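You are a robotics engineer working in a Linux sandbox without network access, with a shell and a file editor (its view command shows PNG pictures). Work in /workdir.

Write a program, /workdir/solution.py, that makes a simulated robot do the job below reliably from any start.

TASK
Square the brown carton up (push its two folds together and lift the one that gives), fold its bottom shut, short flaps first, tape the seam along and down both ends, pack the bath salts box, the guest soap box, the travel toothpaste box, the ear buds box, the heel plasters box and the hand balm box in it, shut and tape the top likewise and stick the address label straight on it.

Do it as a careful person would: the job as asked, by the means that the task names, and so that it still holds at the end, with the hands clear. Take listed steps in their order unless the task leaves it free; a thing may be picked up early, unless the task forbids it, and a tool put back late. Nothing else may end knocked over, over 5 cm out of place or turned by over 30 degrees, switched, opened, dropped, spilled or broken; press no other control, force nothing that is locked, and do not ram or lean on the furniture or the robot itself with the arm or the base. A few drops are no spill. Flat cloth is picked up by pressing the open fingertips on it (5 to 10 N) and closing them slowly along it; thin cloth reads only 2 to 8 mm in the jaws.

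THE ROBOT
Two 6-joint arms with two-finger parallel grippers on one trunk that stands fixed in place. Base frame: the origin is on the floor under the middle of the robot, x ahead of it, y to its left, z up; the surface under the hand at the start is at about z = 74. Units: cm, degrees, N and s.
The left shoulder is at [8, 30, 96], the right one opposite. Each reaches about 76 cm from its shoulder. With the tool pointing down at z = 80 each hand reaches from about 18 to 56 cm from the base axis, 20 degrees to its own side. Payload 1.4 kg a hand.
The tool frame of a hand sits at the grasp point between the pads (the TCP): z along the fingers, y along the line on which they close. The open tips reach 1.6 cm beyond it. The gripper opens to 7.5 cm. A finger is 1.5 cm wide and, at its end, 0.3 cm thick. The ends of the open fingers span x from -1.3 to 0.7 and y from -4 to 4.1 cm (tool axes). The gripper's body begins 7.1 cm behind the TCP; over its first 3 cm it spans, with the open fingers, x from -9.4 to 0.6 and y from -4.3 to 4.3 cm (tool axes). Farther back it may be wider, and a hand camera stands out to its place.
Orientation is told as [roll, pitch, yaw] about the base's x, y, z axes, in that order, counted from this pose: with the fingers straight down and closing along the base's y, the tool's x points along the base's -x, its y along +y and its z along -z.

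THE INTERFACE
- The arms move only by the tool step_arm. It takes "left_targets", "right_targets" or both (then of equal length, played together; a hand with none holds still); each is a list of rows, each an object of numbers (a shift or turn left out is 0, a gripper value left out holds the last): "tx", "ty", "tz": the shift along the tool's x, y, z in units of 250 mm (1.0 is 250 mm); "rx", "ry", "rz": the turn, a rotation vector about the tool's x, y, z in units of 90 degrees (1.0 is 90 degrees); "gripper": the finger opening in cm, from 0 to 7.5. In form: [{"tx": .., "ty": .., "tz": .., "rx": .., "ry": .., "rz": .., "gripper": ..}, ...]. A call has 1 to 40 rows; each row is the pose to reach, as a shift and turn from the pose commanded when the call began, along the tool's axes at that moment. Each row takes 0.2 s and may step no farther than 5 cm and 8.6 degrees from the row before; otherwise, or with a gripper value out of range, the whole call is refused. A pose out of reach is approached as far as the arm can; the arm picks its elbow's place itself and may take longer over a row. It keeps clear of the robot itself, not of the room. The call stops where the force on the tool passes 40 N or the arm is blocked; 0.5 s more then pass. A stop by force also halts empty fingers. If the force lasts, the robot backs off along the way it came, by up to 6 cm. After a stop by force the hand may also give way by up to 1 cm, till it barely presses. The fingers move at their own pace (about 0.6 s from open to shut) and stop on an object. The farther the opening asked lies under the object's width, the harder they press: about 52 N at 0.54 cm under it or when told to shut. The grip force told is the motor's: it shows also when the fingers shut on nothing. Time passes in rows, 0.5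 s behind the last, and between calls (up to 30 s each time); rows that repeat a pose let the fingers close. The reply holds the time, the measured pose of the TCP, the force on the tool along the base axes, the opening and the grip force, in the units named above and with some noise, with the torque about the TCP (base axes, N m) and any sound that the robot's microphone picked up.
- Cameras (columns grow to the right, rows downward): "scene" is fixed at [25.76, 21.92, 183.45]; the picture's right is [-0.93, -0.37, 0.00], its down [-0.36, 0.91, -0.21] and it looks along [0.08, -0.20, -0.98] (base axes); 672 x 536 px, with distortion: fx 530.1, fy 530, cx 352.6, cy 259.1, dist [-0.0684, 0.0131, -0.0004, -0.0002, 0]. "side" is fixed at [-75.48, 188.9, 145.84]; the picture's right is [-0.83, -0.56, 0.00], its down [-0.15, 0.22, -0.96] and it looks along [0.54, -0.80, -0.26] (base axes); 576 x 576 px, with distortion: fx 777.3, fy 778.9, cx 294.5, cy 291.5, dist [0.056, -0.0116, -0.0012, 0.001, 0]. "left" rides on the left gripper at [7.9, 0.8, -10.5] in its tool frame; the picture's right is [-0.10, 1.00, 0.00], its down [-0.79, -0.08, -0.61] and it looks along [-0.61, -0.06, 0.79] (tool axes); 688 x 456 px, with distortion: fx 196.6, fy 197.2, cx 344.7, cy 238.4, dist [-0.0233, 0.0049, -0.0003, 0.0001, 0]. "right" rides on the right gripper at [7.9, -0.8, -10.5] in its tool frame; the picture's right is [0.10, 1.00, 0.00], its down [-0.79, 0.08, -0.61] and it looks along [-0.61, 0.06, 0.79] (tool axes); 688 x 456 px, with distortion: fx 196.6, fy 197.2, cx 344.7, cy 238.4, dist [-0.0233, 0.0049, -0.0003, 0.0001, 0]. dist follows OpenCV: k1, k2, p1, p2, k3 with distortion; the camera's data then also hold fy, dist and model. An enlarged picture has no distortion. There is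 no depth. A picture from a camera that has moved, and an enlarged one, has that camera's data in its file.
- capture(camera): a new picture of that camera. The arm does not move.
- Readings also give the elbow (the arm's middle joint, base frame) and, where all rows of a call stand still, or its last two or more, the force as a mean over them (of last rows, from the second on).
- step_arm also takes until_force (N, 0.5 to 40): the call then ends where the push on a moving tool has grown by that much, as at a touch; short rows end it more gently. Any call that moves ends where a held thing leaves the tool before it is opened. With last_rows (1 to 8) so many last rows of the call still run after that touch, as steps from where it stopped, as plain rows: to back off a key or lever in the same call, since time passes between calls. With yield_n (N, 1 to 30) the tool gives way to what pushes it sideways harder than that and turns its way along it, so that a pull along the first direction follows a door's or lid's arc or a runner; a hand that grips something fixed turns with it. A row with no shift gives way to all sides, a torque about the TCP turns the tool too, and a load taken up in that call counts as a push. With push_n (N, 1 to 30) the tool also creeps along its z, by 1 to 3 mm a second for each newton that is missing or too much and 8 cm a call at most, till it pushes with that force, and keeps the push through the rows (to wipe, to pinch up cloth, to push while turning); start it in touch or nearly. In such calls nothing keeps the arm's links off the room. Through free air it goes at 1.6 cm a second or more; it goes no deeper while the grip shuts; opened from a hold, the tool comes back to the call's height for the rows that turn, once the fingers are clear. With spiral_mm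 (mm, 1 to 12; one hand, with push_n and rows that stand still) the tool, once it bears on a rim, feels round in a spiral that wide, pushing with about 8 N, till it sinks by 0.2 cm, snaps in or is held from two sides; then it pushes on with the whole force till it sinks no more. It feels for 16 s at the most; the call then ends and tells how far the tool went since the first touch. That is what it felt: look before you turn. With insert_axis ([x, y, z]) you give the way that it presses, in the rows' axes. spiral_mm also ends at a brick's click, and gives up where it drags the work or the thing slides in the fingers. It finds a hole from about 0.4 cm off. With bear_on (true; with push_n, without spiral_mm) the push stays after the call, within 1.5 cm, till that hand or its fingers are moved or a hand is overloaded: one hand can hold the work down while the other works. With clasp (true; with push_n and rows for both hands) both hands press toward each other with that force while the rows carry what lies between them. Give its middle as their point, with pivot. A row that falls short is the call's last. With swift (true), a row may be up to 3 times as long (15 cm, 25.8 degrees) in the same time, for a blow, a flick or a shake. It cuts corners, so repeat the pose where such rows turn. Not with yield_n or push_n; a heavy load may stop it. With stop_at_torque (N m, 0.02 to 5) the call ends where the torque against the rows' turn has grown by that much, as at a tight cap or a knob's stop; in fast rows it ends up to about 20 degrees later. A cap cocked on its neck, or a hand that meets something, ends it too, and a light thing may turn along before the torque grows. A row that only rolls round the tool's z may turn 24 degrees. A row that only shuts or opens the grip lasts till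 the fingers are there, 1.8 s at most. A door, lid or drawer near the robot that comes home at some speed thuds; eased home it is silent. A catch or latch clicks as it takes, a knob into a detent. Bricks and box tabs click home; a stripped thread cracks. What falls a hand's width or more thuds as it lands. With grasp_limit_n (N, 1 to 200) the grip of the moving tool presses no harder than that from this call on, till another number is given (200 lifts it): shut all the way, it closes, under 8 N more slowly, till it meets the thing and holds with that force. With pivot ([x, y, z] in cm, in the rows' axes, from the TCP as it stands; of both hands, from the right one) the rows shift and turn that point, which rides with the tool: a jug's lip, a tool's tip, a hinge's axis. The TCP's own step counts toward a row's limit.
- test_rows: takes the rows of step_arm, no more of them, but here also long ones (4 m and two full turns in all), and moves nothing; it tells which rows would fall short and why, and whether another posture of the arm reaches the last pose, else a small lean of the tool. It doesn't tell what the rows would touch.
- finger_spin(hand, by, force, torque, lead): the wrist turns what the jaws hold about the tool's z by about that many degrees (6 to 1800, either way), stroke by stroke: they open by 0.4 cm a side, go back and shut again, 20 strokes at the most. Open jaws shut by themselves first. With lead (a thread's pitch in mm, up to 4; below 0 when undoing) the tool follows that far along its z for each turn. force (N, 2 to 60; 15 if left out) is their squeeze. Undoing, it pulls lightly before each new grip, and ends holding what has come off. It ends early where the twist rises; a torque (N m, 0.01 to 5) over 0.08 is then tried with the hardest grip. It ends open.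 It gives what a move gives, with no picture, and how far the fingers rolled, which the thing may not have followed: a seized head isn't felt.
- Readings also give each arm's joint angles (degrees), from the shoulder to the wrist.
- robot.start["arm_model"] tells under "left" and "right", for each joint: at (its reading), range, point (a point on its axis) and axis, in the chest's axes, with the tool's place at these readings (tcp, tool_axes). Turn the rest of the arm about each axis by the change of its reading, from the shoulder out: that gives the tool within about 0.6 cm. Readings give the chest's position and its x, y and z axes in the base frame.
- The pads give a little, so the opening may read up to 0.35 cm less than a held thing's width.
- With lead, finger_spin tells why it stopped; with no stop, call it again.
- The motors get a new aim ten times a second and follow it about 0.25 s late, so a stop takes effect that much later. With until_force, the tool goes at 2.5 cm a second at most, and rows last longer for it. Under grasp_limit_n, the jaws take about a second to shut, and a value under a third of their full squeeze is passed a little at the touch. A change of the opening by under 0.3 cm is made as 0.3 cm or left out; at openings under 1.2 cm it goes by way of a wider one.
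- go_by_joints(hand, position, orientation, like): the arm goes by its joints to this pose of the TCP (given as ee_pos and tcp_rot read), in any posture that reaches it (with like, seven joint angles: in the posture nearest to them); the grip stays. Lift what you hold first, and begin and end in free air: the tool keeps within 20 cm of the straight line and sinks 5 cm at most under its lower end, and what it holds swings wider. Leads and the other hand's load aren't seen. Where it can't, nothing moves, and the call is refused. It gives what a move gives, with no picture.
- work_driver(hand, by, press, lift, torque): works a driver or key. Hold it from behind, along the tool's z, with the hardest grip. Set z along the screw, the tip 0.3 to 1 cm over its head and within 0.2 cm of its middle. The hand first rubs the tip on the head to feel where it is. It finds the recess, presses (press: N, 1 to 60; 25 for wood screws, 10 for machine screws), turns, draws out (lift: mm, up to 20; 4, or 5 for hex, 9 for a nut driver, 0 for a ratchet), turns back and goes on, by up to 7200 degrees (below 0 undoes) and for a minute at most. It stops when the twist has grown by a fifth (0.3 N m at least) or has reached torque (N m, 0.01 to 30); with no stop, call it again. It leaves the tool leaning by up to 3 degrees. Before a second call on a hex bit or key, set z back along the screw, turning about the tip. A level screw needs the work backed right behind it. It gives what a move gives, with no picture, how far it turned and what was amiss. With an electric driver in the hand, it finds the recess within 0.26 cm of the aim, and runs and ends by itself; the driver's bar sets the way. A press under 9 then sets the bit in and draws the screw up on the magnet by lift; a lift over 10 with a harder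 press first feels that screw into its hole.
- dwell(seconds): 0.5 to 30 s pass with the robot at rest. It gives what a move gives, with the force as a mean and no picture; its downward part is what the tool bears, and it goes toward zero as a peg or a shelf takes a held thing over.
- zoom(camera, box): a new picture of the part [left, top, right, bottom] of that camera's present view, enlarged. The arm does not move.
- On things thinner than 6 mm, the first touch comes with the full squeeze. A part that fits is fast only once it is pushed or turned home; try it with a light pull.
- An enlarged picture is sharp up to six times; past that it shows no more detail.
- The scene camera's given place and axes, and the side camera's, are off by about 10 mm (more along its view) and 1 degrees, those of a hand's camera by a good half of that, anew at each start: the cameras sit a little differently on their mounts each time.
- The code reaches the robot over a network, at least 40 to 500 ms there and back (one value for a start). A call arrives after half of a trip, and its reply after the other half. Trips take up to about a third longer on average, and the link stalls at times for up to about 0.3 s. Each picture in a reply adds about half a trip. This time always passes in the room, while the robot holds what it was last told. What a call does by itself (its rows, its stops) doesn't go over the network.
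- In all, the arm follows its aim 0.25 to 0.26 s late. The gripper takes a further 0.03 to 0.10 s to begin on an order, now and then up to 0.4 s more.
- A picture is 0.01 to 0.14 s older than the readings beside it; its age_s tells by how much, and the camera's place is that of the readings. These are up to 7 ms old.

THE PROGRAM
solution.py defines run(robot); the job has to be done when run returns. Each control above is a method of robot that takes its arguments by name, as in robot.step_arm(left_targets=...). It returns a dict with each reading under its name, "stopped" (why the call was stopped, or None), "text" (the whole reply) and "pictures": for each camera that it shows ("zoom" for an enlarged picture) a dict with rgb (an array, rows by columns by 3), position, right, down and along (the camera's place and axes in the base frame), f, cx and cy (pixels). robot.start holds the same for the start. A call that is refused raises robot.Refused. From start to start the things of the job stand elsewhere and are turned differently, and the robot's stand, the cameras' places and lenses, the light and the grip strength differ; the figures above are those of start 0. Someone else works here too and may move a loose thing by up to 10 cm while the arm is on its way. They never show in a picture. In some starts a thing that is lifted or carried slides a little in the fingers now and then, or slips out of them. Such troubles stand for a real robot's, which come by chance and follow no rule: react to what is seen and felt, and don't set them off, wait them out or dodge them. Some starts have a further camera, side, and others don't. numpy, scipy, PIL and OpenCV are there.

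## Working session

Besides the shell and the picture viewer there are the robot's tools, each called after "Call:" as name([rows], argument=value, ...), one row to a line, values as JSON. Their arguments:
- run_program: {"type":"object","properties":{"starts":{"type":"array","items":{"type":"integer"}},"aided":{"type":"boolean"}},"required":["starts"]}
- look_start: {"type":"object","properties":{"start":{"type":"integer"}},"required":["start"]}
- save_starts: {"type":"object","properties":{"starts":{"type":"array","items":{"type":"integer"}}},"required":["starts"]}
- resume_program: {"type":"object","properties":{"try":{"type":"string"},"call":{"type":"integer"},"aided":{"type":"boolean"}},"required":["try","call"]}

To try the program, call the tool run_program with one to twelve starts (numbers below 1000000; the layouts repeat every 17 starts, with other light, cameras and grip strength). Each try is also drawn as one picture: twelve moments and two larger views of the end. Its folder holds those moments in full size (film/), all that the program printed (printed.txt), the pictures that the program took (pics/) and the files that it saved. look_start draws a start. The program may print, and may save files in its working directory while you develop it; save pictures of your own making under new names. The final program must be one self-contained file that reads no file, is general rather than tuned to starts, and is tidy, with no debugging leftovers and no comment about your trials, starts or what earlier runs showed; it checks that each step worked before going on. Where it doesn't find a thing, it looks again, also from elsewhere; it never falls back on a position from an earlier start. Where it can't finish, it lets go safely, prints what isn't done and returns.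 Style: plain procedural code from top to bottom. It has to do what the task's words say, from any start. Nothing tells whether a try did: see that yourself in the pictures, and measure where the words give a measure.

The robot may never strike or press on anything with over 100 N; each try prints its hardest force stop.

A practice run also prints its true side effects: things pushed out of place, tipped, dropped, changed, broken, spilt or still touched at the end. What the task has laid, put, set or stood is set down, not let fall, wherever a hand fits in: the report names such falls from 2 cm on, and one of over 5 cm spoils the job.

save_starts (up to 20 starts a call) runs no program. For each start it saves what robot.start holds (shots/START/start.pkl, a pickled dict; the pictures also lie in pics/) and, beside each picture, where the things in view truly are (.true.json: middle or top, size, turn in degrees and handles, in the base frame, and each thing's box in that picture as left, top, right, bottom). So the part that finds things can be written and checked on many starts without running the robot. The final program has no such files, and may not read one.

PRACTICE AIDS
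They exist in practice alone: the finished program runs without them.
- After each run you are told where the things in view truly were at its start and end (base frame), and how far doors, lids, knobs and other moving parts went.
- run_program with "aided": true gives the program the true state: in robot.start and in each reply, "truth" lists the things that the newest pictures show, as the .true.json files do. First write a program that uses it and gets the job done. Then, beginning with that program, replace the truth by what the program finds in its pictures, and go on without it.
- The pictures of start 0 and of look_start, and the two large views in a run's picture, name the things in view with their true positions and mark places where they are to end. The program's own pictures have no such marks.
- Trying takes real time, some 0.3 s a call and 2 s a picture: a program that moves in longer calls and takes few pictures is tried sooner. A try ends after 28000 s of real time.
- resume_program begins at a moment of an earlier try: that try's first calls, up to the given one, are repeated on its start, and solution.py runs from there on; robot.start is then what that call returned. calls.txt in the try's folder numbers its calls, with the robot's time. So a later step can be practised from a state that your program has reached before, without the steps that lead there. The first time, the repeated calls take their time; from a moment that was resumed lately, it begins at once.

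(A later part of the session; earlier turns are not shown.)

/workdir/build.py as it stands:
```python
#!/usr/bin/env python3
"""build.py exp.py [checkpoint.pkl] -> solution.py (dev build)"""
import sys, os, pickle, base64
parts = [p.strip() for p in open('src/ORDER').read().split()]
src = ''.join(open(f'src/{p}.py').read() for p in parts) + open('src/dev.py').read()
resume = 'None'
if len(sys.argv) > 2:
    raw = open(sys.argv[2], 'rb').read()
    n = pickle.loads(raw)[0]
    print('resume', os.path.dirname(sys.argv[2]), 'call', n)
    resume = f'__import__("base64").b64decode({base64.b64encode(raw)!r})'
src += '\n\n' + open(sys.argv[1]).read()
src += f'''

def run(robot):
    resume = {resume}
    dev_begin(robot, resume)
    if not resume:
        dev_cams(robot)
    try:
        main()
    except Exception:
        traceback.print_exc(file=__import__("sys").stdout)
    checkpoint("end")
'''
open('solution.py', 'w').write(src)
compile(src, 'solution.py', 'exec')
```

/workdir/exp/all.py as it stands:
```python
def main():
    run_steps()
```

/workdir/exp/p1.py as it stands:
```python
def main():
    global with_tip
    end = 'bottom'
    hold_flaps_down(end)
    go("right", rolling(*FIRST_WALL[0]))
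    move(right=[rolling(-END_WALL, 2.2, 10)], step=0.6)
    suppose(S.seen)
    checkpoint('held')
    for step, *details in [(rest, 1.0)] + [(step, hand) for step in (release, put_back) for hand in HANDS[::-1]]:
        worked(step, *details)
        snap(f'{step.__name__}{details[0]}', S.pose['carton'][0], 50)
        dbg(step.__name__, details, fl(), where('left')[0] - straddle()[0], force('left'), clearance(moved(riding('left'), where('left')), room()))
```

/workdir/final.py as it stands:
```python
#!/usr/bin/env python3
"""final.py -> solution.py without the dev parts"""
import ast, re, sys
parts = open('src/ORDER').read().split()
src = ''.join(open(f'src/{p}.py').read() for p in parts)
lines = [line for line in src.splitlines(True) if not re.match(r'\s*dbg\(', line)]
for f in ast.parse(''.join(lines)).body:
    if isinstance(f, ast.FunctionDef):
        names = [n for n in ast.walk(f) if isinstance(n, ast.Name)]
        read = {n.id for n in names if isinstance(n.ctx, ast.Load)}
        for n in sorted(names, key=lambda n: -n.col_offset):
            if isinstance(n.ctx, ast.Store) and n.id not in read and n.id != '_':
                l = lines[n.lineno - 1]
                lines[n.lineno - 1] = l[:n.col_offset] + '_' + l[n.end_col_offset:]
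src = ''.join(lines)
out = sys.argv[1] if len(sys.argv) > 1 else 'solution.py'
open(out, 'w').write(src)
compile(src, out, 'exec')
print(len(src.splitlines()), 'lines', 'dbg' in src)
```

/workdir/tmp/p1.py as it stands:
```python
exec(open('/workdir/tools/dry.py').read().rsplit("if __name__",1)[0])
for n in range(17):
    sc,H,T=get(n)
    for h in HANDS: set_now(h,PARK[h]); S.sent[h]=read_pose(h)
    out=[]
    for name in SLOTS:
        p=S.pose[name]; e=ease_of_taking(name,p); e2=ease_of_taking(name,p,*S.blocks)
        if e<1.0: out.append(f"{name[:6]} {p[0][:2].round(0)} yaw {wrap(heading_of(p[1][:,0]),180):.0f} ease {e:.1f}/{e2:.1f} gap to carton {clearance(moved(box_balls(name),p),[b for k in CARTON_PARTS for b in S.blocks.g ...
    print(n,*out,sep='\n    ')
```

```bash
cd /workdir && cat runs/146_start167/log.txt | cut -c1-200
```

```text
429 HELD  th=87.4 bb=90 fb=90 lb=93 rb=90 [46.0, -14.4, 86.6] -27.0 90 drift -0.6 z 0.5 roll 0.06
== checkpoint held at call 431 t=944.1
434 rest [1.0]  th=87.4 bb=90 fb=90 lb=93 rb=90 [46.0, -14.4, 86.6] -27.0 90 [-0.5 -0.4 -0.5] [ 0.5  0.4 19.8] -0.2
437 release ['right']  th=87.4 bb=90 fb=90 lb=93 rb=90 [46.0, -14.4, 86.6] -27.0 90 [-0.5 -0.5 -0.5] [-0.1 -0.4 21. ] -0.2
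440 release ['left']  th=87.4 bb=55 fb=53 lb=93 rb=90 [45.9, -14.3, 86.6] -27.0 90 [-1.   0.5  3.5] [ 6.3 -4.5  1.3] 3.3
442 reaim right False gun [ 39.3 -60.7  80.2] [-0.1  0.2 -0.6]
443 reaimed [-0.1  0.1 -0.5] None
450 put_back ['right']  th=87.4 bb=55 fb=53 lb=93 lt=1 rb=90 [45.9, -14.3, 86.6] -27.0 90 [-1.2  0.5  3.5] [ 2.9 -2.8 -0.1] 3.3
454 put_back ['left']  th=87.4 bb=52 fb=53 lb=92 lt=1 [43.3, 1.1, 86.6] -64.0 90 [-7.1 40.5  6.3] [3.2 3.5 1.4] 10.0
== checkpoint end at call 454 t=980.6
```

```bash
cd /workdir && sed -i "s/^    hold_flaps_down(end)/    suppose(S.seen); hold_flaps_down(end)/" exp/p1.py && python3 build.py exp/p1.py tmp/ck167_422.pkl
```

```text
resume tmp call 422
```

Call:
resume_program(try="139_start167", call=422, aided=true)

```text
start 167: the program ran to its end; ended at 983 s after 32 calls; force stops 0; side effects: none; picture: runs/147_start167/film.png
truly, at the start (base frame, cm): brown carton middle [47.3, 5.4, 74.2], turned -97.0 degrees; bath salts box middle [37.7, 39.7, 76.0], turned -99.0 degrees; brown carton inside top [42.8, 5.9, 81.8], turned -97.0 degrees; guest soap box middle [46.0, 24.3, 75.5], turned -84.0 degrees; travel toothpaste box middle [71.0, 6.9, 75.4], turned -80.0 degrees; ear buds box middle [68.3, -11.0, 75.9], turned -83.0 degrees; heel plasters box middle [52.8, 37.1, 75.2], turned -124.0 degrees; hand balm box middle [39.4, -26.5, 76.0], turned -43.0 degrees; address label middle [71.3, 28.5, 81.5], turned -103.0 degrees; brown carton left bottom flap middle [39.3, 9.9, 74.8], turned to 0.0 degrees (shut 90.0, open 0.0); brown carton back bottom flap middle [36.6, -8.4, 75.1], turned to 0.0 degrees (shut 90.0, open 0.0); brown carton right bottom flap middle [36.6, -11.9, 74.4],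 turned to -0.0 degrees (shut 90.0, open 0.0); brown carton front bottom flap middle [38.4, 6.5, 74.2], turned to 0.0 degrees (shut 90.0, open 0.0); brown carton left wall middle [47.7, 8.9, 74.8], turned to 2.0 degrees (shut 90.0, open 0.0); brown carton back wall middle [45.5, -9.5, 75.1], turned to 178.0 degrees (shut 90.0, open 0.0); brown carton left top flap middle [56.1, 7.9, 74.8], turned to 0.0 degrees (shut 90.0, open 0.0)
truly, at the end (base frame, cm): brown carton middle [46.1, -14.4, 86.6], turned -26.0 degrees; bath salts box middle [37.7, 39.7, 76.0], turned -99.0 degrees; brown carton inside top [49.5, -7.5, 91.1], turned -26.0 degrees; guest soap box middle [40.1, 28.2, 75.5], turned 177.0 degrees; travel toothpaste box middle [72.2, 13.5, 75.4], turned -44.0 degrees; ear buds box middle [59.2, -39.6, 75.9], turned 170.0 degrees; heel plasters box middle [52.8, 37.1, 75.2], turned -124.0 degrees; hand balm box middle [35.9, -39.2, 76.0], turned -19.0 degrees; address label middle [71.3, 28.5, 81.5], turned -103.0 degrees; brown carton front bottom flap middle [47.4, -11.6, 94.0], turned to 53.2 degrees (shut 90.0, open 0.0); red tape gun middle [44.0, -54.9, 76.9], turned 35.0 degrees; brown carton front top flap middle [46.1, -14.3, 77.8], turned to 1.9 degrees (shut 90.0, open 0.0); brown carton left bottom flap middle [43.1, -4.5, 91.1], turned to 92.6 degrees (shut 90.0, open 0.0); brown carton right bottom flap middle [56.5, -10.8, 91.3], turned to 90.1 degrees (shut 90.0, open 0.0); brown carton right wall middle [59.8, -12.6, 86.6], turned to 87.4 degrees (shut 90.0, open 0.0); brown carton left wall middle [39.8, -2.7, 86.6], turned to 87.4 degrees (shut 90.0, open 0.0)
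truly, parts that move: brown carton left bottom flap turns from 90 (shut) to 0 (open) degrees: 0 at the start, 0 to 92.7 on the way, 92.6 at the end; brown carton back bottom flap turns from 90 (shut) to 0 (open) degrees: 0 at the start, 0 to 90.3 on the way, 53.2 at the end; brown carton right bottom flap turns from 90 (shut) to 0 (open) degrees: -0 at the start, -0 to 90.1 on the way, 90.1 at the end; brown carton front bottom flap turns from 90 (shut) to 0 (open) degrees: 0 at the start, 0 to 90.3 on the way, 53.2 at the end; brown carton left wall turns from 90 (shut) to 0 (open) degrees: 2 at the start, 2 to 87.4 on the way, 87.4 at the end; brown carton back wall turns from 90 (shut) to 0 (open) degrees: 178 at the start, 92.6 to 178 on the way, 92.6 at the end; brown carton left top flap turns from 90 (shut) to 0 (open) degrees: 0 at the start, 0 to 1 on the way, 1 at the end; brown carton front top flap turns from 90 (shut) to 0 (open) degrees: 1.9 at the start, 1.9 to 1.9 on the way, 1.9 at the end
```

```bash
cd /workdir && cat runs/147_start167/log.txt | cut -c1-200; grep -h -B6 -A3 "out of reach" runs/139_start160/log.txt runs/139_start168/log.txt | cut -c1-220 | head -50
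```

```text
425 reaim left False None [ 44.6  -4.  100.1] [-0.2  0.  -0.5]
426 reaimed [-0.2  0.1 -0.3] None
430 HELD  th=87.4 bb=90 fb=90 lb=93 rb=90 [46.1, -14.4, 86.6] -27.0 90 drift -0.6 z 0.5 roll 0.05
== checkpoint held at call 432 t=945.0
435 rest [1.0]  th=87.4 bb=90 fb=90 lb=93 rb=90 [46.1, -14.4, 86.6] -27.0 90 [-0.5 -0.5 -0.5] [ 0.7 -1.3 21.5] -1.2
438 release ['right']  th=87.4 bb=90 fb=90 lb=93 rb=90 [46.1, -14.4, 86.6] -27.0 90 [-0.5 -0.6 -0.5] [ 0.9  0.4 20.5] -1.1
441 release ['left']  th=87.4 bb=53 fb=53 lb=93 rb=90 [46.1, -14.4, 86.6] -26.0 90 [-1.1 -3.   6.7] [-5.2  7.  -3.6] 2.5
450 put_back ['right']  th=87.4 bb=53 fb=53 lb=93 lt=1 rb=90 [46.1, -14.4, 86.6] -26.0 90 [-1.1 -3.1  6.8] [-1.7  3.9 -1.3] 2.7
454 put_back ['left']  th=87.4 bb=53 fb=53 ft=2 lb=93 rb=90 [46.1, -14.4, 86.6] -26.0 90 [-7.  40.6  6. ] [4.7 4.9 0. ] 10.0
== checkpoint end at call 454 t=982.9
713 in: heel  [ 0.2 -0.1 -0. ] -1 0 | trave [ 0.4 -0.4 -0. ] 1 0 | guest [-0.1 -0.4 -0. ] 2 0 | bath  [-0.1 -0.5 -0.1] 3 3 | hand  [-0.  -0.4  0.1] 1 2
714 inside hand balm box 93.1 225.0
DONE pack the hand balm box cpu 3 == checkpoint 15 at call 714 t=1701.5
716 SEEN ear b 0.1,0.3,0 moved 0.0
716 pack ear buds box 1.0 0.3 [-2.4  0.   1.9] (hd -1 lean 24 q [43. -4. -6.]) (hd 25 lean 24 q [19. -3. -3.])
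719 seen from right 79.6 [0.9 0.6 0.2] 0.4
719 TROUBLE Trouble('a place is out of reach') @ pack_box:2760 > take_box:2568 > move:306 > require:190  th=87.4 fb=90 rb=90 rt=-2 [50.0, -11.4, 79.2] -65.0 90
Trouble: a place is out of reach
725 TRACK true [ 43.2 -15.   79.2] hd -65 up [-0. -0.  1.] th 87 rb=90 rt=-2 | prior (-0.1,0.3,-0.0) hd 0.1 sh -0  | seen (-0.1,0.3,-0.0) hd 0.0 sh -0  0.87
728 SEEN ear b 0.1,0.3,0 moved 0.0
728 pull ear buds box right (hd -61 lean 36 q [ 43.  28. 110.]) (hd -36 lean 36 q [24. 16. 85.]) [ 66.9 -34.7  75.9] 24.1
--
DONE pack the hand balm box cpu 3 == checkpoint 15 at call 788 t=1704.3
790 SEEN ear b -0.1,-0.2,0 moved 0.0
790 pack ear buds box 0.7 0.3 [-3.2  0.   1.9] (hd -7 lean 24 q [42.  1.  1.]) (hd 25 lean 24 q [19. -0. -1.])
792 reaim right False None [ 64.9 -35.8  82.4] [-0.4 -0.  -0.6]
793 reaimed [-0.4 -0.1 -0.5] None
794 seen from right 79.6 [1.  0.2 0.1] 0.1
794 TROUBLE Trouble('a place is out of reach') @ pack_box:2760 > take_box:2568 > move:306 > require:190  th=87.4 fb=90 ft=-1 rb=90 rt=-2 [50.1, -11.3, 79.2] -65.0 90
Trouble: a place is out of reach
800 TRACK true [ 43.3 -14.8  79.2] hd -66 up [-0. -0.  1.] th 87 ft=-1 rb=90 rt=-2 | prior (-0.0,-0.1,-0.0) hd 0.1 sh 0  | seen (-0.0,-0.1,-0.0) hd 0.1 sh 0  0.9
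803 SEEN ear b -0.1,-0.2,0 moved 0.0
803 pull ear buds box right (hd 53 lean 54 q [ 30. -46. -82.]) (hd 28 lean 54 q [ -2. -29. -56.]) [ 67.3 -37.2  75.9] -31.7
```

```bash
cd /workdir && python3 final.py tmp/final_148.py && python3 tools/unused.py tmp/final_148.py; python3 build.py exp/all.py
```

```text
3007 lines False
unused []
twice ['ease_off']
imports unused []
long lines 0 140
```

Call:
run_program(starts=[170,171,172,173,174,175,176,177,178,179,184,185], aided=true)

```text
start 170: the program ran to its end; ended at 1418 s after 535 calls; force stops 0; side effects: none; picture: runs/148_start170/film.png
truly, at the start (base frame, cm): brown carton middle [39.8, 4.5, 74.2], turned -59.0 degrees; bath salts box middle [43.3, 26.3, 76.0], turned -60.0 degrees; brown carton inside top [36.0, 2.2, 81.8], turned -59.0 degrees; guest soap box middle [31.6, 27.5, 75.5], turned -6.0 degrees; travel toothpaste box middle [60.0, 16.1, 75.4], turned -26.0 degrees; ear buds box middle [63.2, 4.4, 75.9], turned 141.0 degrees; heel plasters box middle [38.9, 44.4, 75.2], turned 6.0 degrees; hand balm box middle [27.3, -25.2, 76.0], turned 65.0 degrees; address label middle [63.1, 33.4, 81.5], turned -91.0 degrees; brown carton left bottom flap middle [30.7, 3.1, 74.8], turned to 0.0 degrees (shut 90.0, open 0.0); brown carton front bottom flap middle [32.2, -0.1, 74.2], turned to 0.0 degrees (shut 90.0, open 0.0); brown carton left wall middle [38.0, 7.5, 74.8], turned to 2.0 degrees (shut 90.0, open 0.0); brown carton back bottom flap middle [40.0, -12.9, 75.1], turned to 0.0 degrees (shut 90.0, open 0.0); brown carton back wall middle [47.6, -8.3, 75.1], turned to 178.0 degrees (shut 90.0, open 0.0); brown carton left top flap middle [45.3, 11.9, 74.8],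 turned to 0.0 degrees (shut 90.0, open 0.0); brown carton front top flap middle [47.4, 9.1, 74.2], turned to 0.0 degrees (shut 90.0, open 0.0)
truly, at the end (base frame, cm): brown carton middle [46.7, -16.7, 86.6], turned -21.0 degrees; bath salts box middle [43.3, 26.3, 76.0], turned -60.0 degrees; brown carton inside top [49.5, -9.5, 91.1], turned -21.0 degrees; guest soap box middle [31.6, 27.5, 75.5], turned -6.0 degrees; travel toothpaste box middle [59.5, 20.1, 75.4], turned -10.0 degrees; ear buds box middle [51.4, 43.7, 75.9], turned -163.0 degrees; heel plasters box middle [38.9, 44.4, 75.2], turned 6.0 degrees; hand balm box middle [27.3, -25.2, 76.0], turned 65.0 degrees; address label middle [63.1, 33.4, 81.5], turned -91.0 degrees; brown carton front bottom flap middle [48.1, -13.1, 91.7], turned to 90.1 degrees (shut 90.0, open 0.0); red tape gun middle [43.4, -54.6, 76.9], turned 35.0 degrees; brown carton front top flap middle [46.7, -16.8, 77.8], turned to -1.4 degrees (shut 90.0, open 0.0); brown carton left bottom flap middle [42.9, -7.1, 91.2], turned to 91.9 degrees (shut 90.0, open 0.0); brown carton right bottom flap middle [56.7, -12.2, 91.2], turned to 91.4 degrees (shut 90.0, open 0.0); brown carton left wall middle [39.4, -5.6, 86.6], turned to 87.4 degrees (shut 90.0, open 0.0); brown carton back bottom flap middle [51.5, -6.2, 91.7], turned to 90.3 degrees (shut 90.0, open 0.0)
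truly, parts that move: brown carton left bottom flap turns from 90 (shut) to 0 (open) degrees: 0 at the start, -0.7 to 151.5 on the way, 91.9 at the end; brown carton front bottom flap turns from 90 (shut) to 0 (open) degrees: 0 at the start, -0.9 to 90.4 on the way, 90.1 at the end; brown carton left wall turns from 90 (shut) to 0 (open) degrees: 2 at the start, 2 to 134.6 on the way, 87.4 at the end; brown carton back bottom flap turns from 90 (shut) to 0 (open) degrees: 0 at the start, -11.5 to 90.4 on the way, 90.3 at the end; brown carton back wall turns from 90 (shut) to 0 (open) degrees: 178 at the start, 45.4 to 178 on the way, 92.6 at the end; brown carton left top flap turns from 90 (shut) to 0 (open) degrees: 0 at the start, 0 to 34.1 on the way, 15.1 at the end; brown carton front top flap turns from 90 (shut) to 0 (open) degrees: 0 at the start, -1.5 to 1.7 on the way, -1.4 at the end; brown carton back top flap turns from 90 (shut) to 0 (open) degrees: 0 at the start, -10.5 to 3.5 on the way, -10.2 at the end
419 turn the carton over Trouble: ease_off() takes 0 positional arguments but 1 was given
442 turn the carton over Trouble: ease_off() takes 0 positional arguments but 1 was given
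465 turn the carton over Trouble: ease_off() takes 0 positional arguments but 1 was given
490 turn the carton over Trouble: ease_off() takes 0 positional arguments but 1 was given
522 turn the carton over Trouble: ease_off() takes 0 positional arguments but 1 was given
GAVE UP turn the carton over

start 171: the program ran to its end; ended at 1565 s after 568 calls; force stops 0; side effects: none; picture: runs/148_start171/film.png
truly, at the start (base frame, cm): brown carton middle [48.7, 7.1, 74.2], turned -86.0 degrees; bath salts box middle [40.3, 48.9, 76.0], turned -84.0 degrees; brown carton inside top [44.2, 6.7, 81.8], turned -86.0 degrees; guest soap box middle [49.9, 40.6, 75.5], turned 144.0 degrees; travel toothpaste box middle [69.3, 14.7, 75.4], turned -65.0 degrees; ear buds box middle [69.6, -2.4, 75.9], turned -159.0 degrees; heel plasters box middle [45.1, 27.2, 75.2], turned 50.0 degrees; hand balm box middle [56.5, -26.3, 76.0], turned 57.0 degrees; address label middle [61.7, 40.8, 81.5], turned -101.0 degrees; brown carton back bottom flap middle [40.9, -8.5, 75.1], turned to 0.0 degrees (shut 90.0, open 0.0); brown carton right bottom flap middle [41.5, -12.0, 74.4], turned to -0.0 degrees (shut 90.0, open 0.0); brown carton front bottom flap middle [39.8, 6.4, 74.2], turned to 0.0 degrees (shut 90.0, open 0.0); brown carton left bottom flap middle [40.0, 10.0, 74.8], turned to 0.0 degrees (shut 90.0, open 0.0); brown carton back wall middle [49.7, -7.9, 75.1], turned to 178.0 degrees (shut 90.0, open 0.0); brown carton right wall middle [50.0, -11.4, 74.4], turned to 2.0 degrees (shut 90.0, open 0.0); brown carton left wall middle [48.4, 10.6, 74.8], turned to 2.0 degrees (shut 90.0, open 0.0)
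truly, at the end (base frame, cm): brown carton middle [46.9, -16.3, 86.6], turned -22.0 degrees; bath salts box middle [40.3, 48.9, 76.0], turned -84.0 degrees; brown carton inside top [49.7, -9.2, 91.1], turned -22.0 degrees; guest soap box middle [49.9, 40.6, 75.5], turned 144.0 degrees; travel toothpaste box middle [69.3, 14.7, 75.4], turned -65.0 degrees; ear buds box middle [51.0, -35.8, 75.9], turned 173.0 degrees; heel plasters box middle [40.0, 32.0, 75.2], turned 3.0 degrees; hand balm box middle [63.1, -35.6, 76.0], turned -5.0 degrees; address label middle [61.7, 40.8, 81.5], turned -101.0 degrees; brown carton front bottom flap middle [48.3, -12.8, 91.7], turned to 90.0 degrees (shut 90.0, open 0.0); red tape gun middle [43.6, -52.4, 76.9], turned 54.0 degrees; brown carton front top flap middle [46.8, -16.4, 77.8], turned to -1.4 degrees (shut 90.0, open 0.0); brown carton left bottom flap middle [43.1, -6.7, 91.3], turned to 90.3 degrees (shut 90.0, open 0.0); brown carton right bottom flap middle [56.9, -11.9, 91.2], turned to 91.4 degrees (shut 90.0, open 0.0); brown carton left wall middle [39.6, -5.1, 86.6], turned to 87.4 degrees (shut 90.0, open 0.0); brown carton back bottom flap middle [51.8, -5.8, 91.7], turned to 90.3 degrees (shut 90.0, open 0.0)
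truly, parts that move: brown carton back bottom flap turns from 90 (shut) to 0 (open) degrees: 0 at the start, -11.9 to 90.4 on the way, 90.3 at the end; brown carton right bottom flap turns from 90 (shut) to 0 (open) degrees: -0 at the start, -0 to 150.6 on the way, 91.4 at the end; brown carton front bottom flap turns from 90 (shut) to 0 (open) degrees: 0 at the start, -1.3 to 90.3 on the way, 90 at the end; brown carton left bottom flap turns from 90 (shut) to 0 (open) degrees: 0 at the start, -0.7 to 143.9 on the way, 90.3 at the end; brown carton back wall turns from 90 (shut) to 0 (open) degrees: 178 at the start, 49.1 to 178 on the way, 92.6 at the end; brown carton right wall turns from 90 (shut) to 0 (open) degrees: 2 at the start, 2 to 130.9 on the way, 87.4 at the end; brown carton left wall turns from 90 (shut) to 0 (open) degrees: 2 at the start, 2 to 130.9 on the way, 87.4 at the end; brown carton left top flap turns from 90 (shut) to 0 (open) degrees: 0 at the start, 0 to 32.2 on the way, 13.8 at the end
437 turn the carton over Trouble: ease_off() takes 0 positional arguments but 1 was given
460 turn the carton over Trouble: ease_off() takes 0 positional arguments but 1 was given
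492 turn the carton over Trouble: ease_off() takes 0 positional arguments but 1 was given
524 turn the carton over Trouble: ease_off() takes 0 positional arguments but 1 was given
547 turn the carton over Trouble: ease_off() takes 0 positional arguments but 1 was given
GAVE UP turn the carton over

start 172: the program ran to its end; ended at 1376 s after 576 calls; force stops 0; side effects: none; picture: runs/148_start172/film.png
truly, at the start (base frame, cm): brown carton middle [49.2, -9.2, 74.2], turned -91.0 degrees; bath salts box middle [39.9, 29.5, 76.0], turned -13.0 degrees; brown carton inside top [44.8, -9.1, 81.8], turned -91.0 degrees; guest soap box middle [36.9, 13.5, 75.5], turned 115.0 degrees; travel toothpaste box middle [67.2, 0.0, 75.4], turned -96.0 degrees; ear buds box middle [66.8, -37.4, 75.9], turned 73.0 degrees; heel plasters box middle [55.6, 15.0, 75.2], turned -94.0 degrees; hand balm box middle [42.9, -38.8, 76.0], turned 71.0 degrees; address label middle [64.7, 18.4, 81.5], turned -80.0 degrees; brown carton back bottom flap middle [40.1, -24.0, 75.1], turned to 0.0 degrees (shut 90.0, open 0.0); brown carton right bottom flap middle [40.5, -27.6, 74.4], turned to -0.0 degrees (shut 90.0, open 0.0); brown carton left bottom flap middle [40.8, -5.6, 74.8], turned to 0.0 degrees (shut 90.0, open 0.0); brown carton front bottom flap middle [40.3, -9.1, 74.2], turned to 0.0 degrees (shut 90.0, open 0.0); brown carton back wall middle [49.0, -24.2, 75.1], turned to 178.0 degrees (shut 90.0, open 0.0); brown carton right wall middle [49.0, -27.7, 74.4], turned to 2.0 degrees (shut 90.0, open 0.0); brown carton left wall middle [49.3, -5.7, 74.8], turned to 2.0 degrees (shut 90.0, open 0.0)
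truly, at the end (base frame, cm): brown carton middle [58.1, -23.2, 85.3], turned 133.0 degrees; bath salts box middle [39.9, 29.5, 76.0], turned -13.0 degrees; brown carton inside top [56.2, -14.6, 85.7], turned 133.0 degrees; guest soap box middle [51.2, 24.2, 75.5], turned 173.0 degrees; travel toothpaste box middle [67.2, -47.5, 75.4], turned 165.0 degrees; ear buds box middle [66.8, -37.4, 75.9], turned 73.0 degrees; heel plasters box middle [47.1, 39.8, 75.2], turned 13.0 degrees; hand balm box middle [35.6, -39.7, 76.0], turned -18.0 degrees; address label middle [64.7, 18.4, 81.5], turned -80.0 degrees; brown carton left top flap middle [47.0, -23.7, 96.4], turned to 2.1 degrees (shut 90.0, open 0.0); brown carton front top flap middle [51.6, -29.2, 85.3], turned to 1.4 degrees (shut 90.0, open 0.0); brown carton back top flap middle [40.9, -17.6, 85.4], turned to -7.4 degrees (shut 90.0, open 0.0); brown carton left wall middle [53.3, -18.0, 96.5], turned to 87.4 degrees (shut 90.0, open 0.0); brown carton right top flap middle [46.4, -23.0, 74.3], turned to 1.3 degrees (shut 90.0, open 0.0); red tape gun middle [42.9, -55.2, 76.9], turned 36.0 degrees; brown carton back wall middle [47.7, -11.9, 85.4], turned to 92.6 degrees (shut 90.0, open 0.0)
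truly, parts that move: brown carton back bottom flap turns from 90 (shut) to 0 (open) degrees: 0 at the start, -12.5 to 90.4 on the way, 90.3 at the end; brown carton right bottom flap turns from 90 (shut) to 0 (open) degrees: -0 at the start, -0 to 151.6 on the way, 92 at the end; brown carton left bottom flap turns from 90 (shut) to 0 (open) degrees: 0 at the start, -0.3 to 152 on the way, 90.4 at the end; brown carton front bottom flap turns from 90 (shut) to 0 (open) degrees: 0 at the start, -1.3 to 90.4 on the way, 90.1 at the end; brown carton back wall turns from 90 (shut) to 0 (open) degrees: 178 at the start, 46.8 to 178 on the way, 92.6 at the end; brown carton right wall turns from 90 (shut) to 0 (open) degrees: 2 at the start, 2 to 133.2 on the way, 87.4 at the end; brown carton left wall turns from 90 (shut) to 0 (open) degrees: 2 at the start, 2 to 133.2 on the way, 87.4 at the end; brown carton left top flap turns from 90 (shut) to 0 (open) degrees: 0 at the start, -0.2 to 32.6 on the way, 2.1 at the end
478 turn the carton over Trouble: ease_off() takes 0 positional arguments but 1 was given
501 turn the carton over Trouble: ease_off() takes 0 positional arguments but 1 was given
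524 turn the carton over Trouble: ease_off() takes 0 positional arguments but 1 was given
546 turn the carton over Trouble: ease_off() takes 0 positional arguments but 1 was given
569 turn the carton over Trouble: a place is out of reach
GAVE UP turn the carton over

start 173: the program ran to its end; ended at 1329 s after 524 calls; force stops 0; side effects: none; picture: runs/148_start173/film.png
truly, at the start (base frame, cm): brown carton middle [43.6, 1.1, 74.2], turned -86.0 degrees; bath salts box middle [46.0, 23.7, 76.0], turned 5.0 degrees; brown carton inside top [39.2, 0.8, 81.8], turned -86.0 degrees; guest soap box middle [47.3, 33.7, 75.5], turned 4.0 degrees; travel toothpaste box middle [63.1, 9.1, 75.4], turned -94.0 degrees; ear buds box middle [66.1, -11.2, 75.9], turned 135.0 degrees; heel plasters box middle [33.7, 30.7, 75.2], turned 24.0 degrees; hand balm box middle [33.7, -32.5, 76.0], turned 17.0 degrees; address label middle [58.7, 35.6, 81.5], turned -112.0 degrees; brown carton back bottom flap middle [35.7, -14.4, 75.1], turned to 0.0 degrees (shut 90.0, open 0.0); brown carton front bottom flap middle [34.8, 0.6, 74.2], turned to 0.0 degrees (shut 90.0, open 0.0); brown carton back wall middle [44.6, -13.8, 75.1], turned to 178.0 degrees (shut 90.0, open 0.0); brown carton left bottom flap middle [34.9, 4.1, 74.8], turned to 0.0 degrees (shut 90.0, open 0.0); brown carton left wall middle [43.4, 4.6, 74.8], turned to 2.0 degrees (shut 90.0, open 0.0); brown carton back top flap middle [53.5, -13.3, 75.1], turned to 0.0 degrees (shut 90.0, open 0.0); brown carton left top flap middle [51.9, 5.2, 74.8], turned to 0.0 degrees (shut 90.0, open 0.0)
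truly, at the end (base frame, cm): brown carton middle [47.0, -17.3, 86.6], turned -19.0 degrees; bath salts box middle [46.0, 23.7, 76.0], turned 5.0 degrees; brown carton inside top [49.5, -10.0, 91.1], turned -19.0 degrees; guest soap box middle [47.3, 33.7, 75.5], turned 4.0 degrees; travel toothpaste box middle [43.6, 43.5, 75.4], turned 20.0 degrees; ear buds box middle [55.2, -40.1, 75.9], turned 168.0 degrees; heel plasters box middle [33.7, 30.7, 75.2], turned 24.0 degrees; hand balm box middle [33.7, -32.5, 76.0], turned 17.0 degrees; address label middle [58.7, 35.6, 81.5], turned -112.0 degrees; brown carton front bottom flap middle [48.3, -13.7, 91.7], turned to 90.1 degrees (shut 90.0, open 0.0); brown carton left bottom flap middle [42.8, -7.9, 91.2], turned to 91.8 degrees (shut 90.0, open 0.0); red tape gun middle [42.9, -56.0, 76.9], turned 34.0 degrees; brown carton front top flap middle [47.0, -17.4, 77.8], turned to -1.3 degrees (shut 90.0, open 0.0); brown carton left wall middle [39.3, -6.5, 86.6], turned to 87.4 degrees (shut 90.0, open 0.0); brown carton right bottom flap middle [56.8, -12.4, 91.2], turned to 92.3 degrees (shut 90.0, open 0.0); label feeder middle [61.1, 34.6, 77.7], turned -112.0 degrees
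truly, parts that move: brown carton back bottom flap turns from 90 (shut) to 0 (open) degrees: 0 at the start, -11.7 to 90.4 on the way, 90.4 at the end; brown carton front bottom flap turns from 90 (shut) to 0 (open) degrees: 0 at the start, -1.5 to 90.4 on the way, 90.1 at the end; brown carton back wall turns from 90 (shut) to 0 (open) degrees: 178 at the start, 45 to 178 on the way, 92.6 at the end; brown carton left bottom flap turns from 90 (shut) to 0 (open) degrees: 0 at the start, 0 to 151.5 on the way, 91.8 at the end; brown carton left wall turns from 90 (shut) to 0 (open) degrees: 2 at the start, 2 to 135 on the way, 87.4 at the end; brown carton back top flap turns from 90 (shut) to 0 (open) degrees: 0 at the start, -9.9 to 2.1 on the way, -9.9 at the end; brown carton left top flap turns from 90 (shut) to 0 (open) degrees: 0 at the start, 0 to 35.2 on the way, 12.1 at the end; brown carton front top flap turns from 90 (shut) to 0 (open) degrees: 0 at the start, -1.4 to 3 on the way, -1.3 at the end
419 turn the carton over Trouble: ease_off() takes 0 positional arguments but 1 was given
442 turn the carton over Trouble: ease_off() takes 0 positional arguments but 1 was given
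466 turn the carton over Trouble: ease_off() takes 0 positional arguments but 1 was given
489 turn the carton over Trouble: ease_off() takes 0 positional arguments but 1 was given
512 turn the carton over Trouble: ease_off() takes 0 positional arguments but 1 was given
GAVE UP turn the carton over

start 174: the program ran to its end; ended at 1488 s after 607 calls; force stops 0; side effects: none; picture: runs/148_start174/film.png
truly, at the start (base frame, cm): brown carton middle [41.7, 0.3, 74.2], turned -63.0 degrees; bath salts box middle [36.9, 39.8, 76.0], turned -112.0 degrees; brown carton inside top [37.7, -1.7, 81.8], turned -63.0 degrees; guest soap box middle [38.3, 29.3, 75.5], turned 3.0 degrees; travel toothpaste box middle [63.6, 15.8, 75.4], turned 111.0 degrees; ear buds box middle [60.9, -27.8, 75.9], turned -164.0 degrees; heel plasters box middle [52.5, 19.9, 75.2], turned 0.0 degrees; hand balm box middle [34.5, -29.7, 76.0], turned -136.0 degrees; address label middle [60.7, 33.7, 81.5], turned -106.0 degrees; brown carton left bottom flap middle [32.5, -0.3, 74.8], turned to 0.0 degrees (shut 90.0, open 0.0); brown carton front bottom flap middle [33.7, -3.7, 74.2], turned to 0.0 degrees (shut 90.0, open 0.0); brown carton left wall middle [40.1, 3.5, 74.8], turned to 2.0 degrees (shut 90.0, open 0.0); brown carton left top flap middle [47.7, 7.3, 74.8], turned to 0.0 degrees (shut 90.0, open 0.0); brown carton front top flap middle [49.6, 4.3, 74.2], turned to 0.0 degrees (shut 90.0, open 0.0); brown carton back bottom flap middle [40.5, -17.1, 75.1], turned to 0.0 degrees (shut 90.0, open 0.0); brown carton back wall middle [48.4, -13.1, 75.1], turned to 178.0 degrees (shut 90.0, open 0.0)
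truly, at the end (base frame, cm): brown carton middle [47.0, -16.8, 86.6], turned -21.0 degrees; bath salts box middle [36.9, 39.8, 76.0], turned -112.0 degrees; brown carton inside top [49.7, -9.6, 91.1], turned -21.0 degrees; guest soap box middle [38.3, 29.3, 75.5], turned 3.0 degrees; travel toothpaste box middle [51.2, 47.6, 75.4], turned -160.0 degrees; ear buds box middle [55.6, -39.7, 75.9], turned 169.0 degrees; heel plasters box middle [39.6, 55.7, 75.2], turned 37.0 degrees; hand balm box middle [35.7, -39.9, 76.0], turned 161.0 degrees; address label middle [60.7, 33.7, 81.5], turned -106.0 degrees; brown carton front bottom flap middle [48.3, -13.2, 91.7], turned to 90.1 degrees (shut 90.0, open 0.0); red tape gun middle [43.1, -54.7, 76.9], turned 35.0 degrees; brown carton front top flap middle [46.9, -16.8, 77.8], turned to -1.4 degrees (shut 90.0, open 0.0); brown carton left bottom flap middle [43.0, -7.2, 91.1], turned to 92.8 degrees (shut 90.0, open 0.0); brown carton right bottom flap middle [56.9, -12.1, 91.3], turned to 91.0 degrees (shut 90.0, open 0.0); brown carton left wall middle [39.5, -5.7, 86.6], turned to 87.4 degrees (shut 90.0, open 0.0); brown carton back bottom flap middle [51.6, -6.2, 91.7], turned to 90.3 degrees (shut 90.0, open 0.0)
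truly, parts that move: brown carton left bottom flap turns from 90 (shut) to 0 (open) degrees: 0 at the start, 0 to 152.9 on the way, 92.8 at the end; brown carton front bottom flap turns from 90 (shut) to 0 (open) degrees: 0 at the start, -1.5 to 90.4 on the way, 90.1 at the end; brown carton left wall turns from 90 (shut) to 0 (open) degrees: 2 at the start, 2 to 135 on the way, 87.4 at the end; brown carton left top flap turns from 90 (shut) to 0 (open) degrees: 0 at the start, 0 to 35.4 on the way, 13.9 at the end; brown carton front top flap turns from 90 (shut) to 0 (open) degrees: 0 at the start, -1.5 to 1.7 on the way, -1.4 at the end; brown carton back bottom flap turns from 90 (shut) to 0 (open) degrees: 0 at the start, -12 to 90.4 on the way, 90.3 at the end; brown carton back wall turns from 90 (shut) to 0 (open) degrees: 178 at the start, 45 to 178 on the way, 92.6 at the end; brown carton back top flap turns from 90 (shut) to 0 (open) degrees: 0 at the start, -10.4 to 2 on the way, -9.6 at the end
94 make room Trouble: the hand balm box has moved
475 turn the carton over Trouble: ease_off() takes 0 positional arguments but 1 was given
498 turn the carton over Trouble: ease_off() takes 0 positional arguments but 1 was given
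521 turn the carton over Trouble: ease_off() takes 0 positional arguments but 1 was given
553 turn the carton over Trouble: ease_off() takes 0 positional arguments but 1 was given
586 turn the carton over Trouble: ease_off() takes 0 positional arguments but 1 was given
GAVE UP turn the carton over

start 175: the program ran to its end; ended at 1384 s after 588 calls; force stops 0; side effects: none; picture: runs/148_start175/film.png
truly, at the start (base frame, cm): brown carton middle [50.3, 3.5, 74.2], turned -90.0 degrees; bath salts box middle [52.3, 31.6, 76.0], turned -140.0 degrees; brown carton inside top [45.8, 3.5, 81.8], turned -90.0 degrees; guest soap box middle [43.6, 20.6, 75.5], turned 149.0 degrees; travel toothpaste box middle [70.2, 3.2, 75.4], turned -93.0 degrees; ear buds box middle [60.4, -30.4, 75.9], turned 28.0 degrees; heel plasters box middle [54.5, 46.1, 75.2], turned -149.0 degrees; hand balm box middle [46.7, -31.2, 76.0], turned -75.0 degrees; address label middle [69.8, 25.5, 81.5], turned -74.0 degrees; brown carton back bottom flap middle [41.3, -11.5, 75.1], turned to 0.0 degrees (shut 90.0, open 0.0); brown carton right bottom flap middle [41.7, -15.0, 74.4], turned to -0.0 degrees (shut 90.0, open 0.0); brown carton front bottom flap middle [41.4, 3.5, 74.2], turned to 0.0 degrees (shut 90.0, open 0.0); brown carton left bottom flap middle [41.8, 7.0, 74.8], turned to 0.0 degrees (shut 90.0, open 0.0); brown carton back wall middle [50.2, -11.5, 75.1], turned to 178.0 degrees (shut 90.0, open 0.0); brown carton left wall middle [50.3, 7.0, 74.8], turned to 2.0 degrees (shut 90.0, open 0.0); brown carton back top flap middle [59.1, -11.5, 75.1], turned to 0.0 degrees (shut 90.0, open 0.0)
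truly, at the end (base frame, cm): brown carton middle [47.3, -16.7, 86.6], turned -20.0 degrees; bath salts box middle [52.3, 31.6, 76.0], turned -140.0 degrees; brown carton inside top [50.0, -9.5, 91.1], turned -20.0 degrees; guest soap box middle [40.0, 40.0, 75.5], turned -163.0 degrees; travel toothpaste box middle [47.7, 55.6, 75.4], turned 32.0 degrees; ear buds box middle [63.2, -36.0, 75.9], turned -6.0 degrees; heel plasters box middle [54.5, 46.1, 75.2], turned -149.0 degrees; hand balm box middle [45.7, -36.4, 76.0], turned -78.0 degrees; address label middle [69.8, 25.5, 81.5], turned -74.0 degrees; brown carton front bottom flap middle [48.6, -13.1, 91.7], turned to 90.1 degrees (shut 90.0, open 0.0); red tape gun middle [43.1, -52.3, 76.9], turned 57.0 degrees; brown carton front top flap middle [47.3, -16.8, 77.8], turned to -1.7 degrees (shut 90.0, open 0.0); brown carton left bottom flap middle [43.3, -7.2, 91.1], turned to 92.7 degrees (shut 90.0, open 0.0); brown carton right bottom flap middle [57.3, -12.0, 91.2], turned to 92.0 degrees (shut 90.0, open 0.0); brown carton left wall middle [39.8, -5.7, 86.6], turned to 87.4 degrees (shut 90.0, open 0.0); brown carton back bottom flap middle [51.9, -6.1, 91.7], turned to 90.4 degrees (shut 90.0, open 0.0)
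truly, parts that move: brown carton back bottom flap turns from 90 (shut) to 0 (open) degrees: 0 at the start, -11.6 to 90.4 on the way, 90.4 at the end; brown carton right bottom flap turns from 90 (shut) to 0 (open) degrees: -0 at the start, -0 to 151.5 on the way, 92 at the end; brown carton front bottom flap turns from 90 (shut) to 0 (open) degrees: 0 at the start, -1.1 to 90.4 on the way, 90.1 at the end; brown carton left bottom flap turns from 90 (shut) to 0 (open) degrees: 0 at the start, -0.5 to 152.8 on the way, 92.7 at the end; brown carton back wall turns from 90 (shut) to 0 (open) degrees: 178 at the start, 45.9 to 178 on the way, 92.6 at the end; brown carton left wall turns from 90 (shut) to 0 (open) degrees: 2 at the start, 2 to 134.1 on the way, 87.4 at the end; brown carton back top flap turns from 90 (shut) to 0 (open) degrees: 0 at the start, -6.6 to 2 on the way, -5.4 at the end; brown carton left top flap turns from 90 (shut) to 0 (open) degrees: 0 at the start, 0 to 35.5 on the way, 13.8 at the end
114 make room Trouble: the hand balm box has moved
471 turn the carton over Trouble: ease_off() takes 0 positional arguments but 1 was given
494 turn the carton over Trouble: ease_off() takes 0 positional arguments but 1 was given
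528 turn the carton over Trouble: ease_off() takes 0 positional arguments but 1 was given
551 turn the carton over Trouble: ease_off() takes 0 positional arguments but 1 was given
575 turn the carton over Trouble: ease_off() takes 0 positional arguments but 1 was given
GAVE UP turn the carton over

start 176: the program ran to its end; ended at 1367 s after 568 calls; force stops 0; side effects: none; picture: runs/148_start176/film.png
truly, at the start (base frame, cm): brown carton middle [50.0, -4.4, 74.2], turned -92.0 degrees; bath salts box middle [39.8, 28.4, 76.0], turned 125.0 degrees; brown carton inside top [45.6, -4.2, 81.8], turned -92.0 degrees; guest soap box middle [41.3, 15.3, 75.5], turned 130.0 degrees; travel toothpaste box middle [68.9, 14.8, 75.4], turned 177.0 degrees; ear buds box middle [71.3, -19.7, 75.9], turned 28.0 degrees; heel plasters box middle [56.3, 19.3, 75.2], turned -32.0 degrees; hand balm box middle [47.2, -37.6, 76.0], turned 87.0 degrees; address label middle [67.0, 29.2, 81.5], turned -86.0 degrees; brown carton back bottom flap middle [40.6, -19.0, 75.1], turned to 0.0 degrees (shut 90.0, open 0.0); brown carton front bottom flap middle [41.2, -4.1, 74.2], turned to 0.0 degrees (shut 90.0, open 0.0); brown carton left bottom flap middle [41.7, -0.6, 74.8], turned to 0.0 degrees (shut 90.0, open 0.0); brown carton right bottom flap middle [40.9, -22.6, 74.4], turned to -0.0 degrees (shut 90.0, open 0.0); brown carton back wall middle [49.5, -19.4, 75.1], turned to 178.0 degrees (shut 90.0, open 0.0); brown carton left wall middle [50.2, -0.9, 74.8], turned to 2.0 degrees (shut 90.0, open 0.0); brown carton right wall middle [49.4, -22.9, 74.4], turned to 2.0 degrees (shut 90.0, open 0.0)
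truly, at the end (base frame, cm): brown carton middle [47.0, -16.2, 86.6], turned -22.0 degrees; bath salts box middle [39.8, 28.4, 76.0], turned 125.0 degrees; brown carton inside top [49.9, -9.1, 91.1], turned -22.0 degrees; guest soap box middle [48.0, 40.3, 75.5], turned -166.0 degrees; travel toothpaste box middle [68.9, 14.8, 75.4], turned 177.0 degrees; ear buds box middle [67.2, -39.9, 75.9], turned -9.0 degrees; heel plasters box middle [56.3, 19.3, 75.2], turned -32.0 degrees; hand balm box middle [55.5, -55.6, 76.0], turned -27.0 degrees; address label middle [67.0, 29.2, 81.5], turned -86.0 degrees; brown carton front bottom flap middle [48.4, -12.6, 91.7], turned to 90.1 degrees (shut 90.0, open 0.0); red tape gun middle [43.1, -51.9, 76.9], turned 56.0 degrees; brown carton front top flap middle [47.0, -16.2, 77.8], turned to -0.7 degrees (shut 90.0, open 0.0); brown carton left bottom flap middle [43.3, -6.5, 91.2], turned to 92.0 degrees (shut 90.0, open 0.0); brown carton right bottom flap middle [57.1, -11.8, 91.3], turned to 90.4 degrees (shut 90.0, open 0.0); brown carton left wall middle [39.8, -5.0, 86.6], turned to 87.4 degrees (shut 90.0, open 0.0); brown carton back bottom flap middle [51.9, -5.7, 91.7], turned to 90.3 degrees (shut 90.0, open 0.0)
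truly, parts that move: brown carton back bottom flap turns from 90 (shut) to 0 (open) degrees: 0 at the start, -11.6 to 90.4 on the way, 90.3 at the end; brown carton front bottom flap turns from 90 (shut) to 0 (open) degrees: 0 at the start, -1.3 to 90.4 on the way, 90.1 at the end; brown carton left bottom flap turns from 90 (shut) to 0 (open) degrees: 0 at the start, 0 to 151.7 on the way, 92 at the end; brown carton right bottom flap turns from 90 (shut) to 0 (open) degrees: -0 at the start, -0 to 148.1 on the way, 90.4 at the end; brown carton back wall turns from 90 (shut) to 0 (open) degrees: 178 at the start, 45 to 178 on the way, 92.6 at the end; brown carton left wall turns from 90 (shut) to 0 (open) degrees: 2 at the start, 2 to 135 on the way, 87.4 at the end; brown carton right wall turns from 90 (shut) to 0 (open) degrees: 2 at the start, 2 to 135 on the way, 87.4 at the end; brown carton left top flap turns from 90 (shut) to 0 (open) degrees: 0 at the start, 0 to 36.1 on the way, 13.5 at the end
437 turn the carton over Trouble: ease_off() takes 0 positional arguments but 1 was given
460 turn the carton over Trouble: ease_off() takes 0 positional arguments but 1 was given
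483 turn the carton over Trouble: ease_off() takes 0 positional arguments but 1 was given
515 turn the carton over Trouble: ease_off() takes 0 positional arguments but 1 was given
547 turn the carton over Trouble: ease_off() takes 0 positional arguments but 1 was given
GAVE UP turn the carton over

start 177: the program ran to its end; ended at 1963 s after 706 calls; force stops 0; side effects: none; picture: runs/148_start177/film.png
truly, at the start (base frame, cm): brown carton middle [38.1, 9.2, 74.2], turned -78.0 degrees; bath salts box middle [40.6, 51.7, 76.0], turned -42.0 degrees; brown carton inside top [33.7, 8.3, 81.8], turned -78.0 degrees; guest soap box middle [27.6, 51.5, 75.5], turned -87.0 degrees; travel toothpaste box middle [55.1, 23.8, 75.4], turned -69.0 degrees; ear buds box middle [63.3, -14.5, 75.9], turned 100.0 degrees; heel plasters box middle [32.1, 32.9, 75.2], turned 76.0 degrees; hand balm box middle [45.9, -24.6, 76.0], turned 106.0 degrees; address label middle [55.3, 41.4, 81.5], turned -101.0 degrees; brown carton back bottom flap middle [32.5, -7.3, 75.1], turned to 0.0 degrees (shut 90.0, open 0.0); brown carton front bottom flap middle [29.4, 7.4, 74.2], turned to 0.0 degrees (shut 90.0, open 0.0); brown carton back wall middle [41.2, -5.4, 75.1], turned to 178.0 degrees (shut 90.0, open 0.0); brown carton left bottom flap middle [29.0, 10.9, 74.8], turned to 0.0 degrees (shut 90.0, open 0.0); brown carton left wall middle [37.4, 12.7, 74.8], turned to 2.0 degrees (shut 90.0, open 0.0); brown carton left top flap middle [45.7, 14.4, 74.8], turned to 0.0 degrees (shut 90.0, open 0.0); brown carton back top flap middle [49.9, -3.6, 75.1], turned to 0.0 degrees (shut 90.0, open 0.0)
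truly, at the end (base frame, cm): brown carton middle [46.5, -8.9, 86.6], turned -18.0 degrees; bath salts box middle [40.6, 51.7, 76.0], turned -42.0 degrees; brown carton inside top [48.8, -1.6, 91.1], turned -18.0 degrees; guest soap box middle [27.6, 51.5, 75.5], turned -87.0 degrees; travel toothpaste box middle [51.5, 27.7, 75.4], turned -3.0 degrees; ear buds box middle [67.4, -36.0, 75.9], turned 1.0 degrees; heel plasters box middle [32.1, 32.9, 75.2], turned 76.0 degrees; hand balm box middle [55.3, -40.1, 76.0], turned 169.0 degrees; address label middle [55.3, 41.4, 81.5], turned -101.0 degrees; red tape gun middle [42.8, -55.6, 76.9], turned 35.0 degrees
truly, parts that move: brown carton back bottom flap turns from 90 (shut) to 0 (open) degrees: 0 at the start, -11.7 to 90.3 on the way, 90.3 at the end; brown carton front bottom flap turns from 90 (shut) to 0 (open) degrees: 0 at the start, -0.4 to 90.3 on the way, 89.9 at the end; brown carton back wall turns from 90 (shut) to 0 (open) degrees: 178 at the start, 47.4 to 178 on the way, 92.6 at the end; brown carton left bottom flap turns from 90 (shut) to 0 (open) degrees: 0 at the start, -0.1 to 146.8 on the way, 90 at the end; brown carton left wall turns from 90 (shut) to 0 (open) degrees: 2 at the start, 2 to 132.6 on the way, 87.4 at the end; brown carton left top flap turns from 90 (shut) to 0 (open) degrees: 0 at the start, 0 to 37.7 on the way, 13.5 at the end; brown carton back top flap turns from 90 (shut) to 0 (open) degrees: 0 at the start, -10.4 to 2.1 on the way, -10.4 at the end; brown carton front top flap turns from 90 (shut) to 0 (open) degrees: 0 at the start, -0.7 to 2.8 on the way, 0.3 at the end
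479 turn the carton over Trouble: ease_off() takes 0 positional arguments but 1 was given
512 turn the carton over Trouble: ease_off() takes 0 positional arguments but 1 was given
565 turn the carton over Trouble: ease_off() takes 0 positional arguments but 1 was given
618 turn the carton over Trouble: ease_off() takes 0 positional arguments but 1 was given
663 turn the carton over Trouble: ease_off() takes 0 positional arguments but 1 was given
GAVE UP turn the carton over

start 178: the program ran to its end; ended at 1337 s after 545 calls; force stops 0; side effects: none; picture: runs/148_start178/film.png
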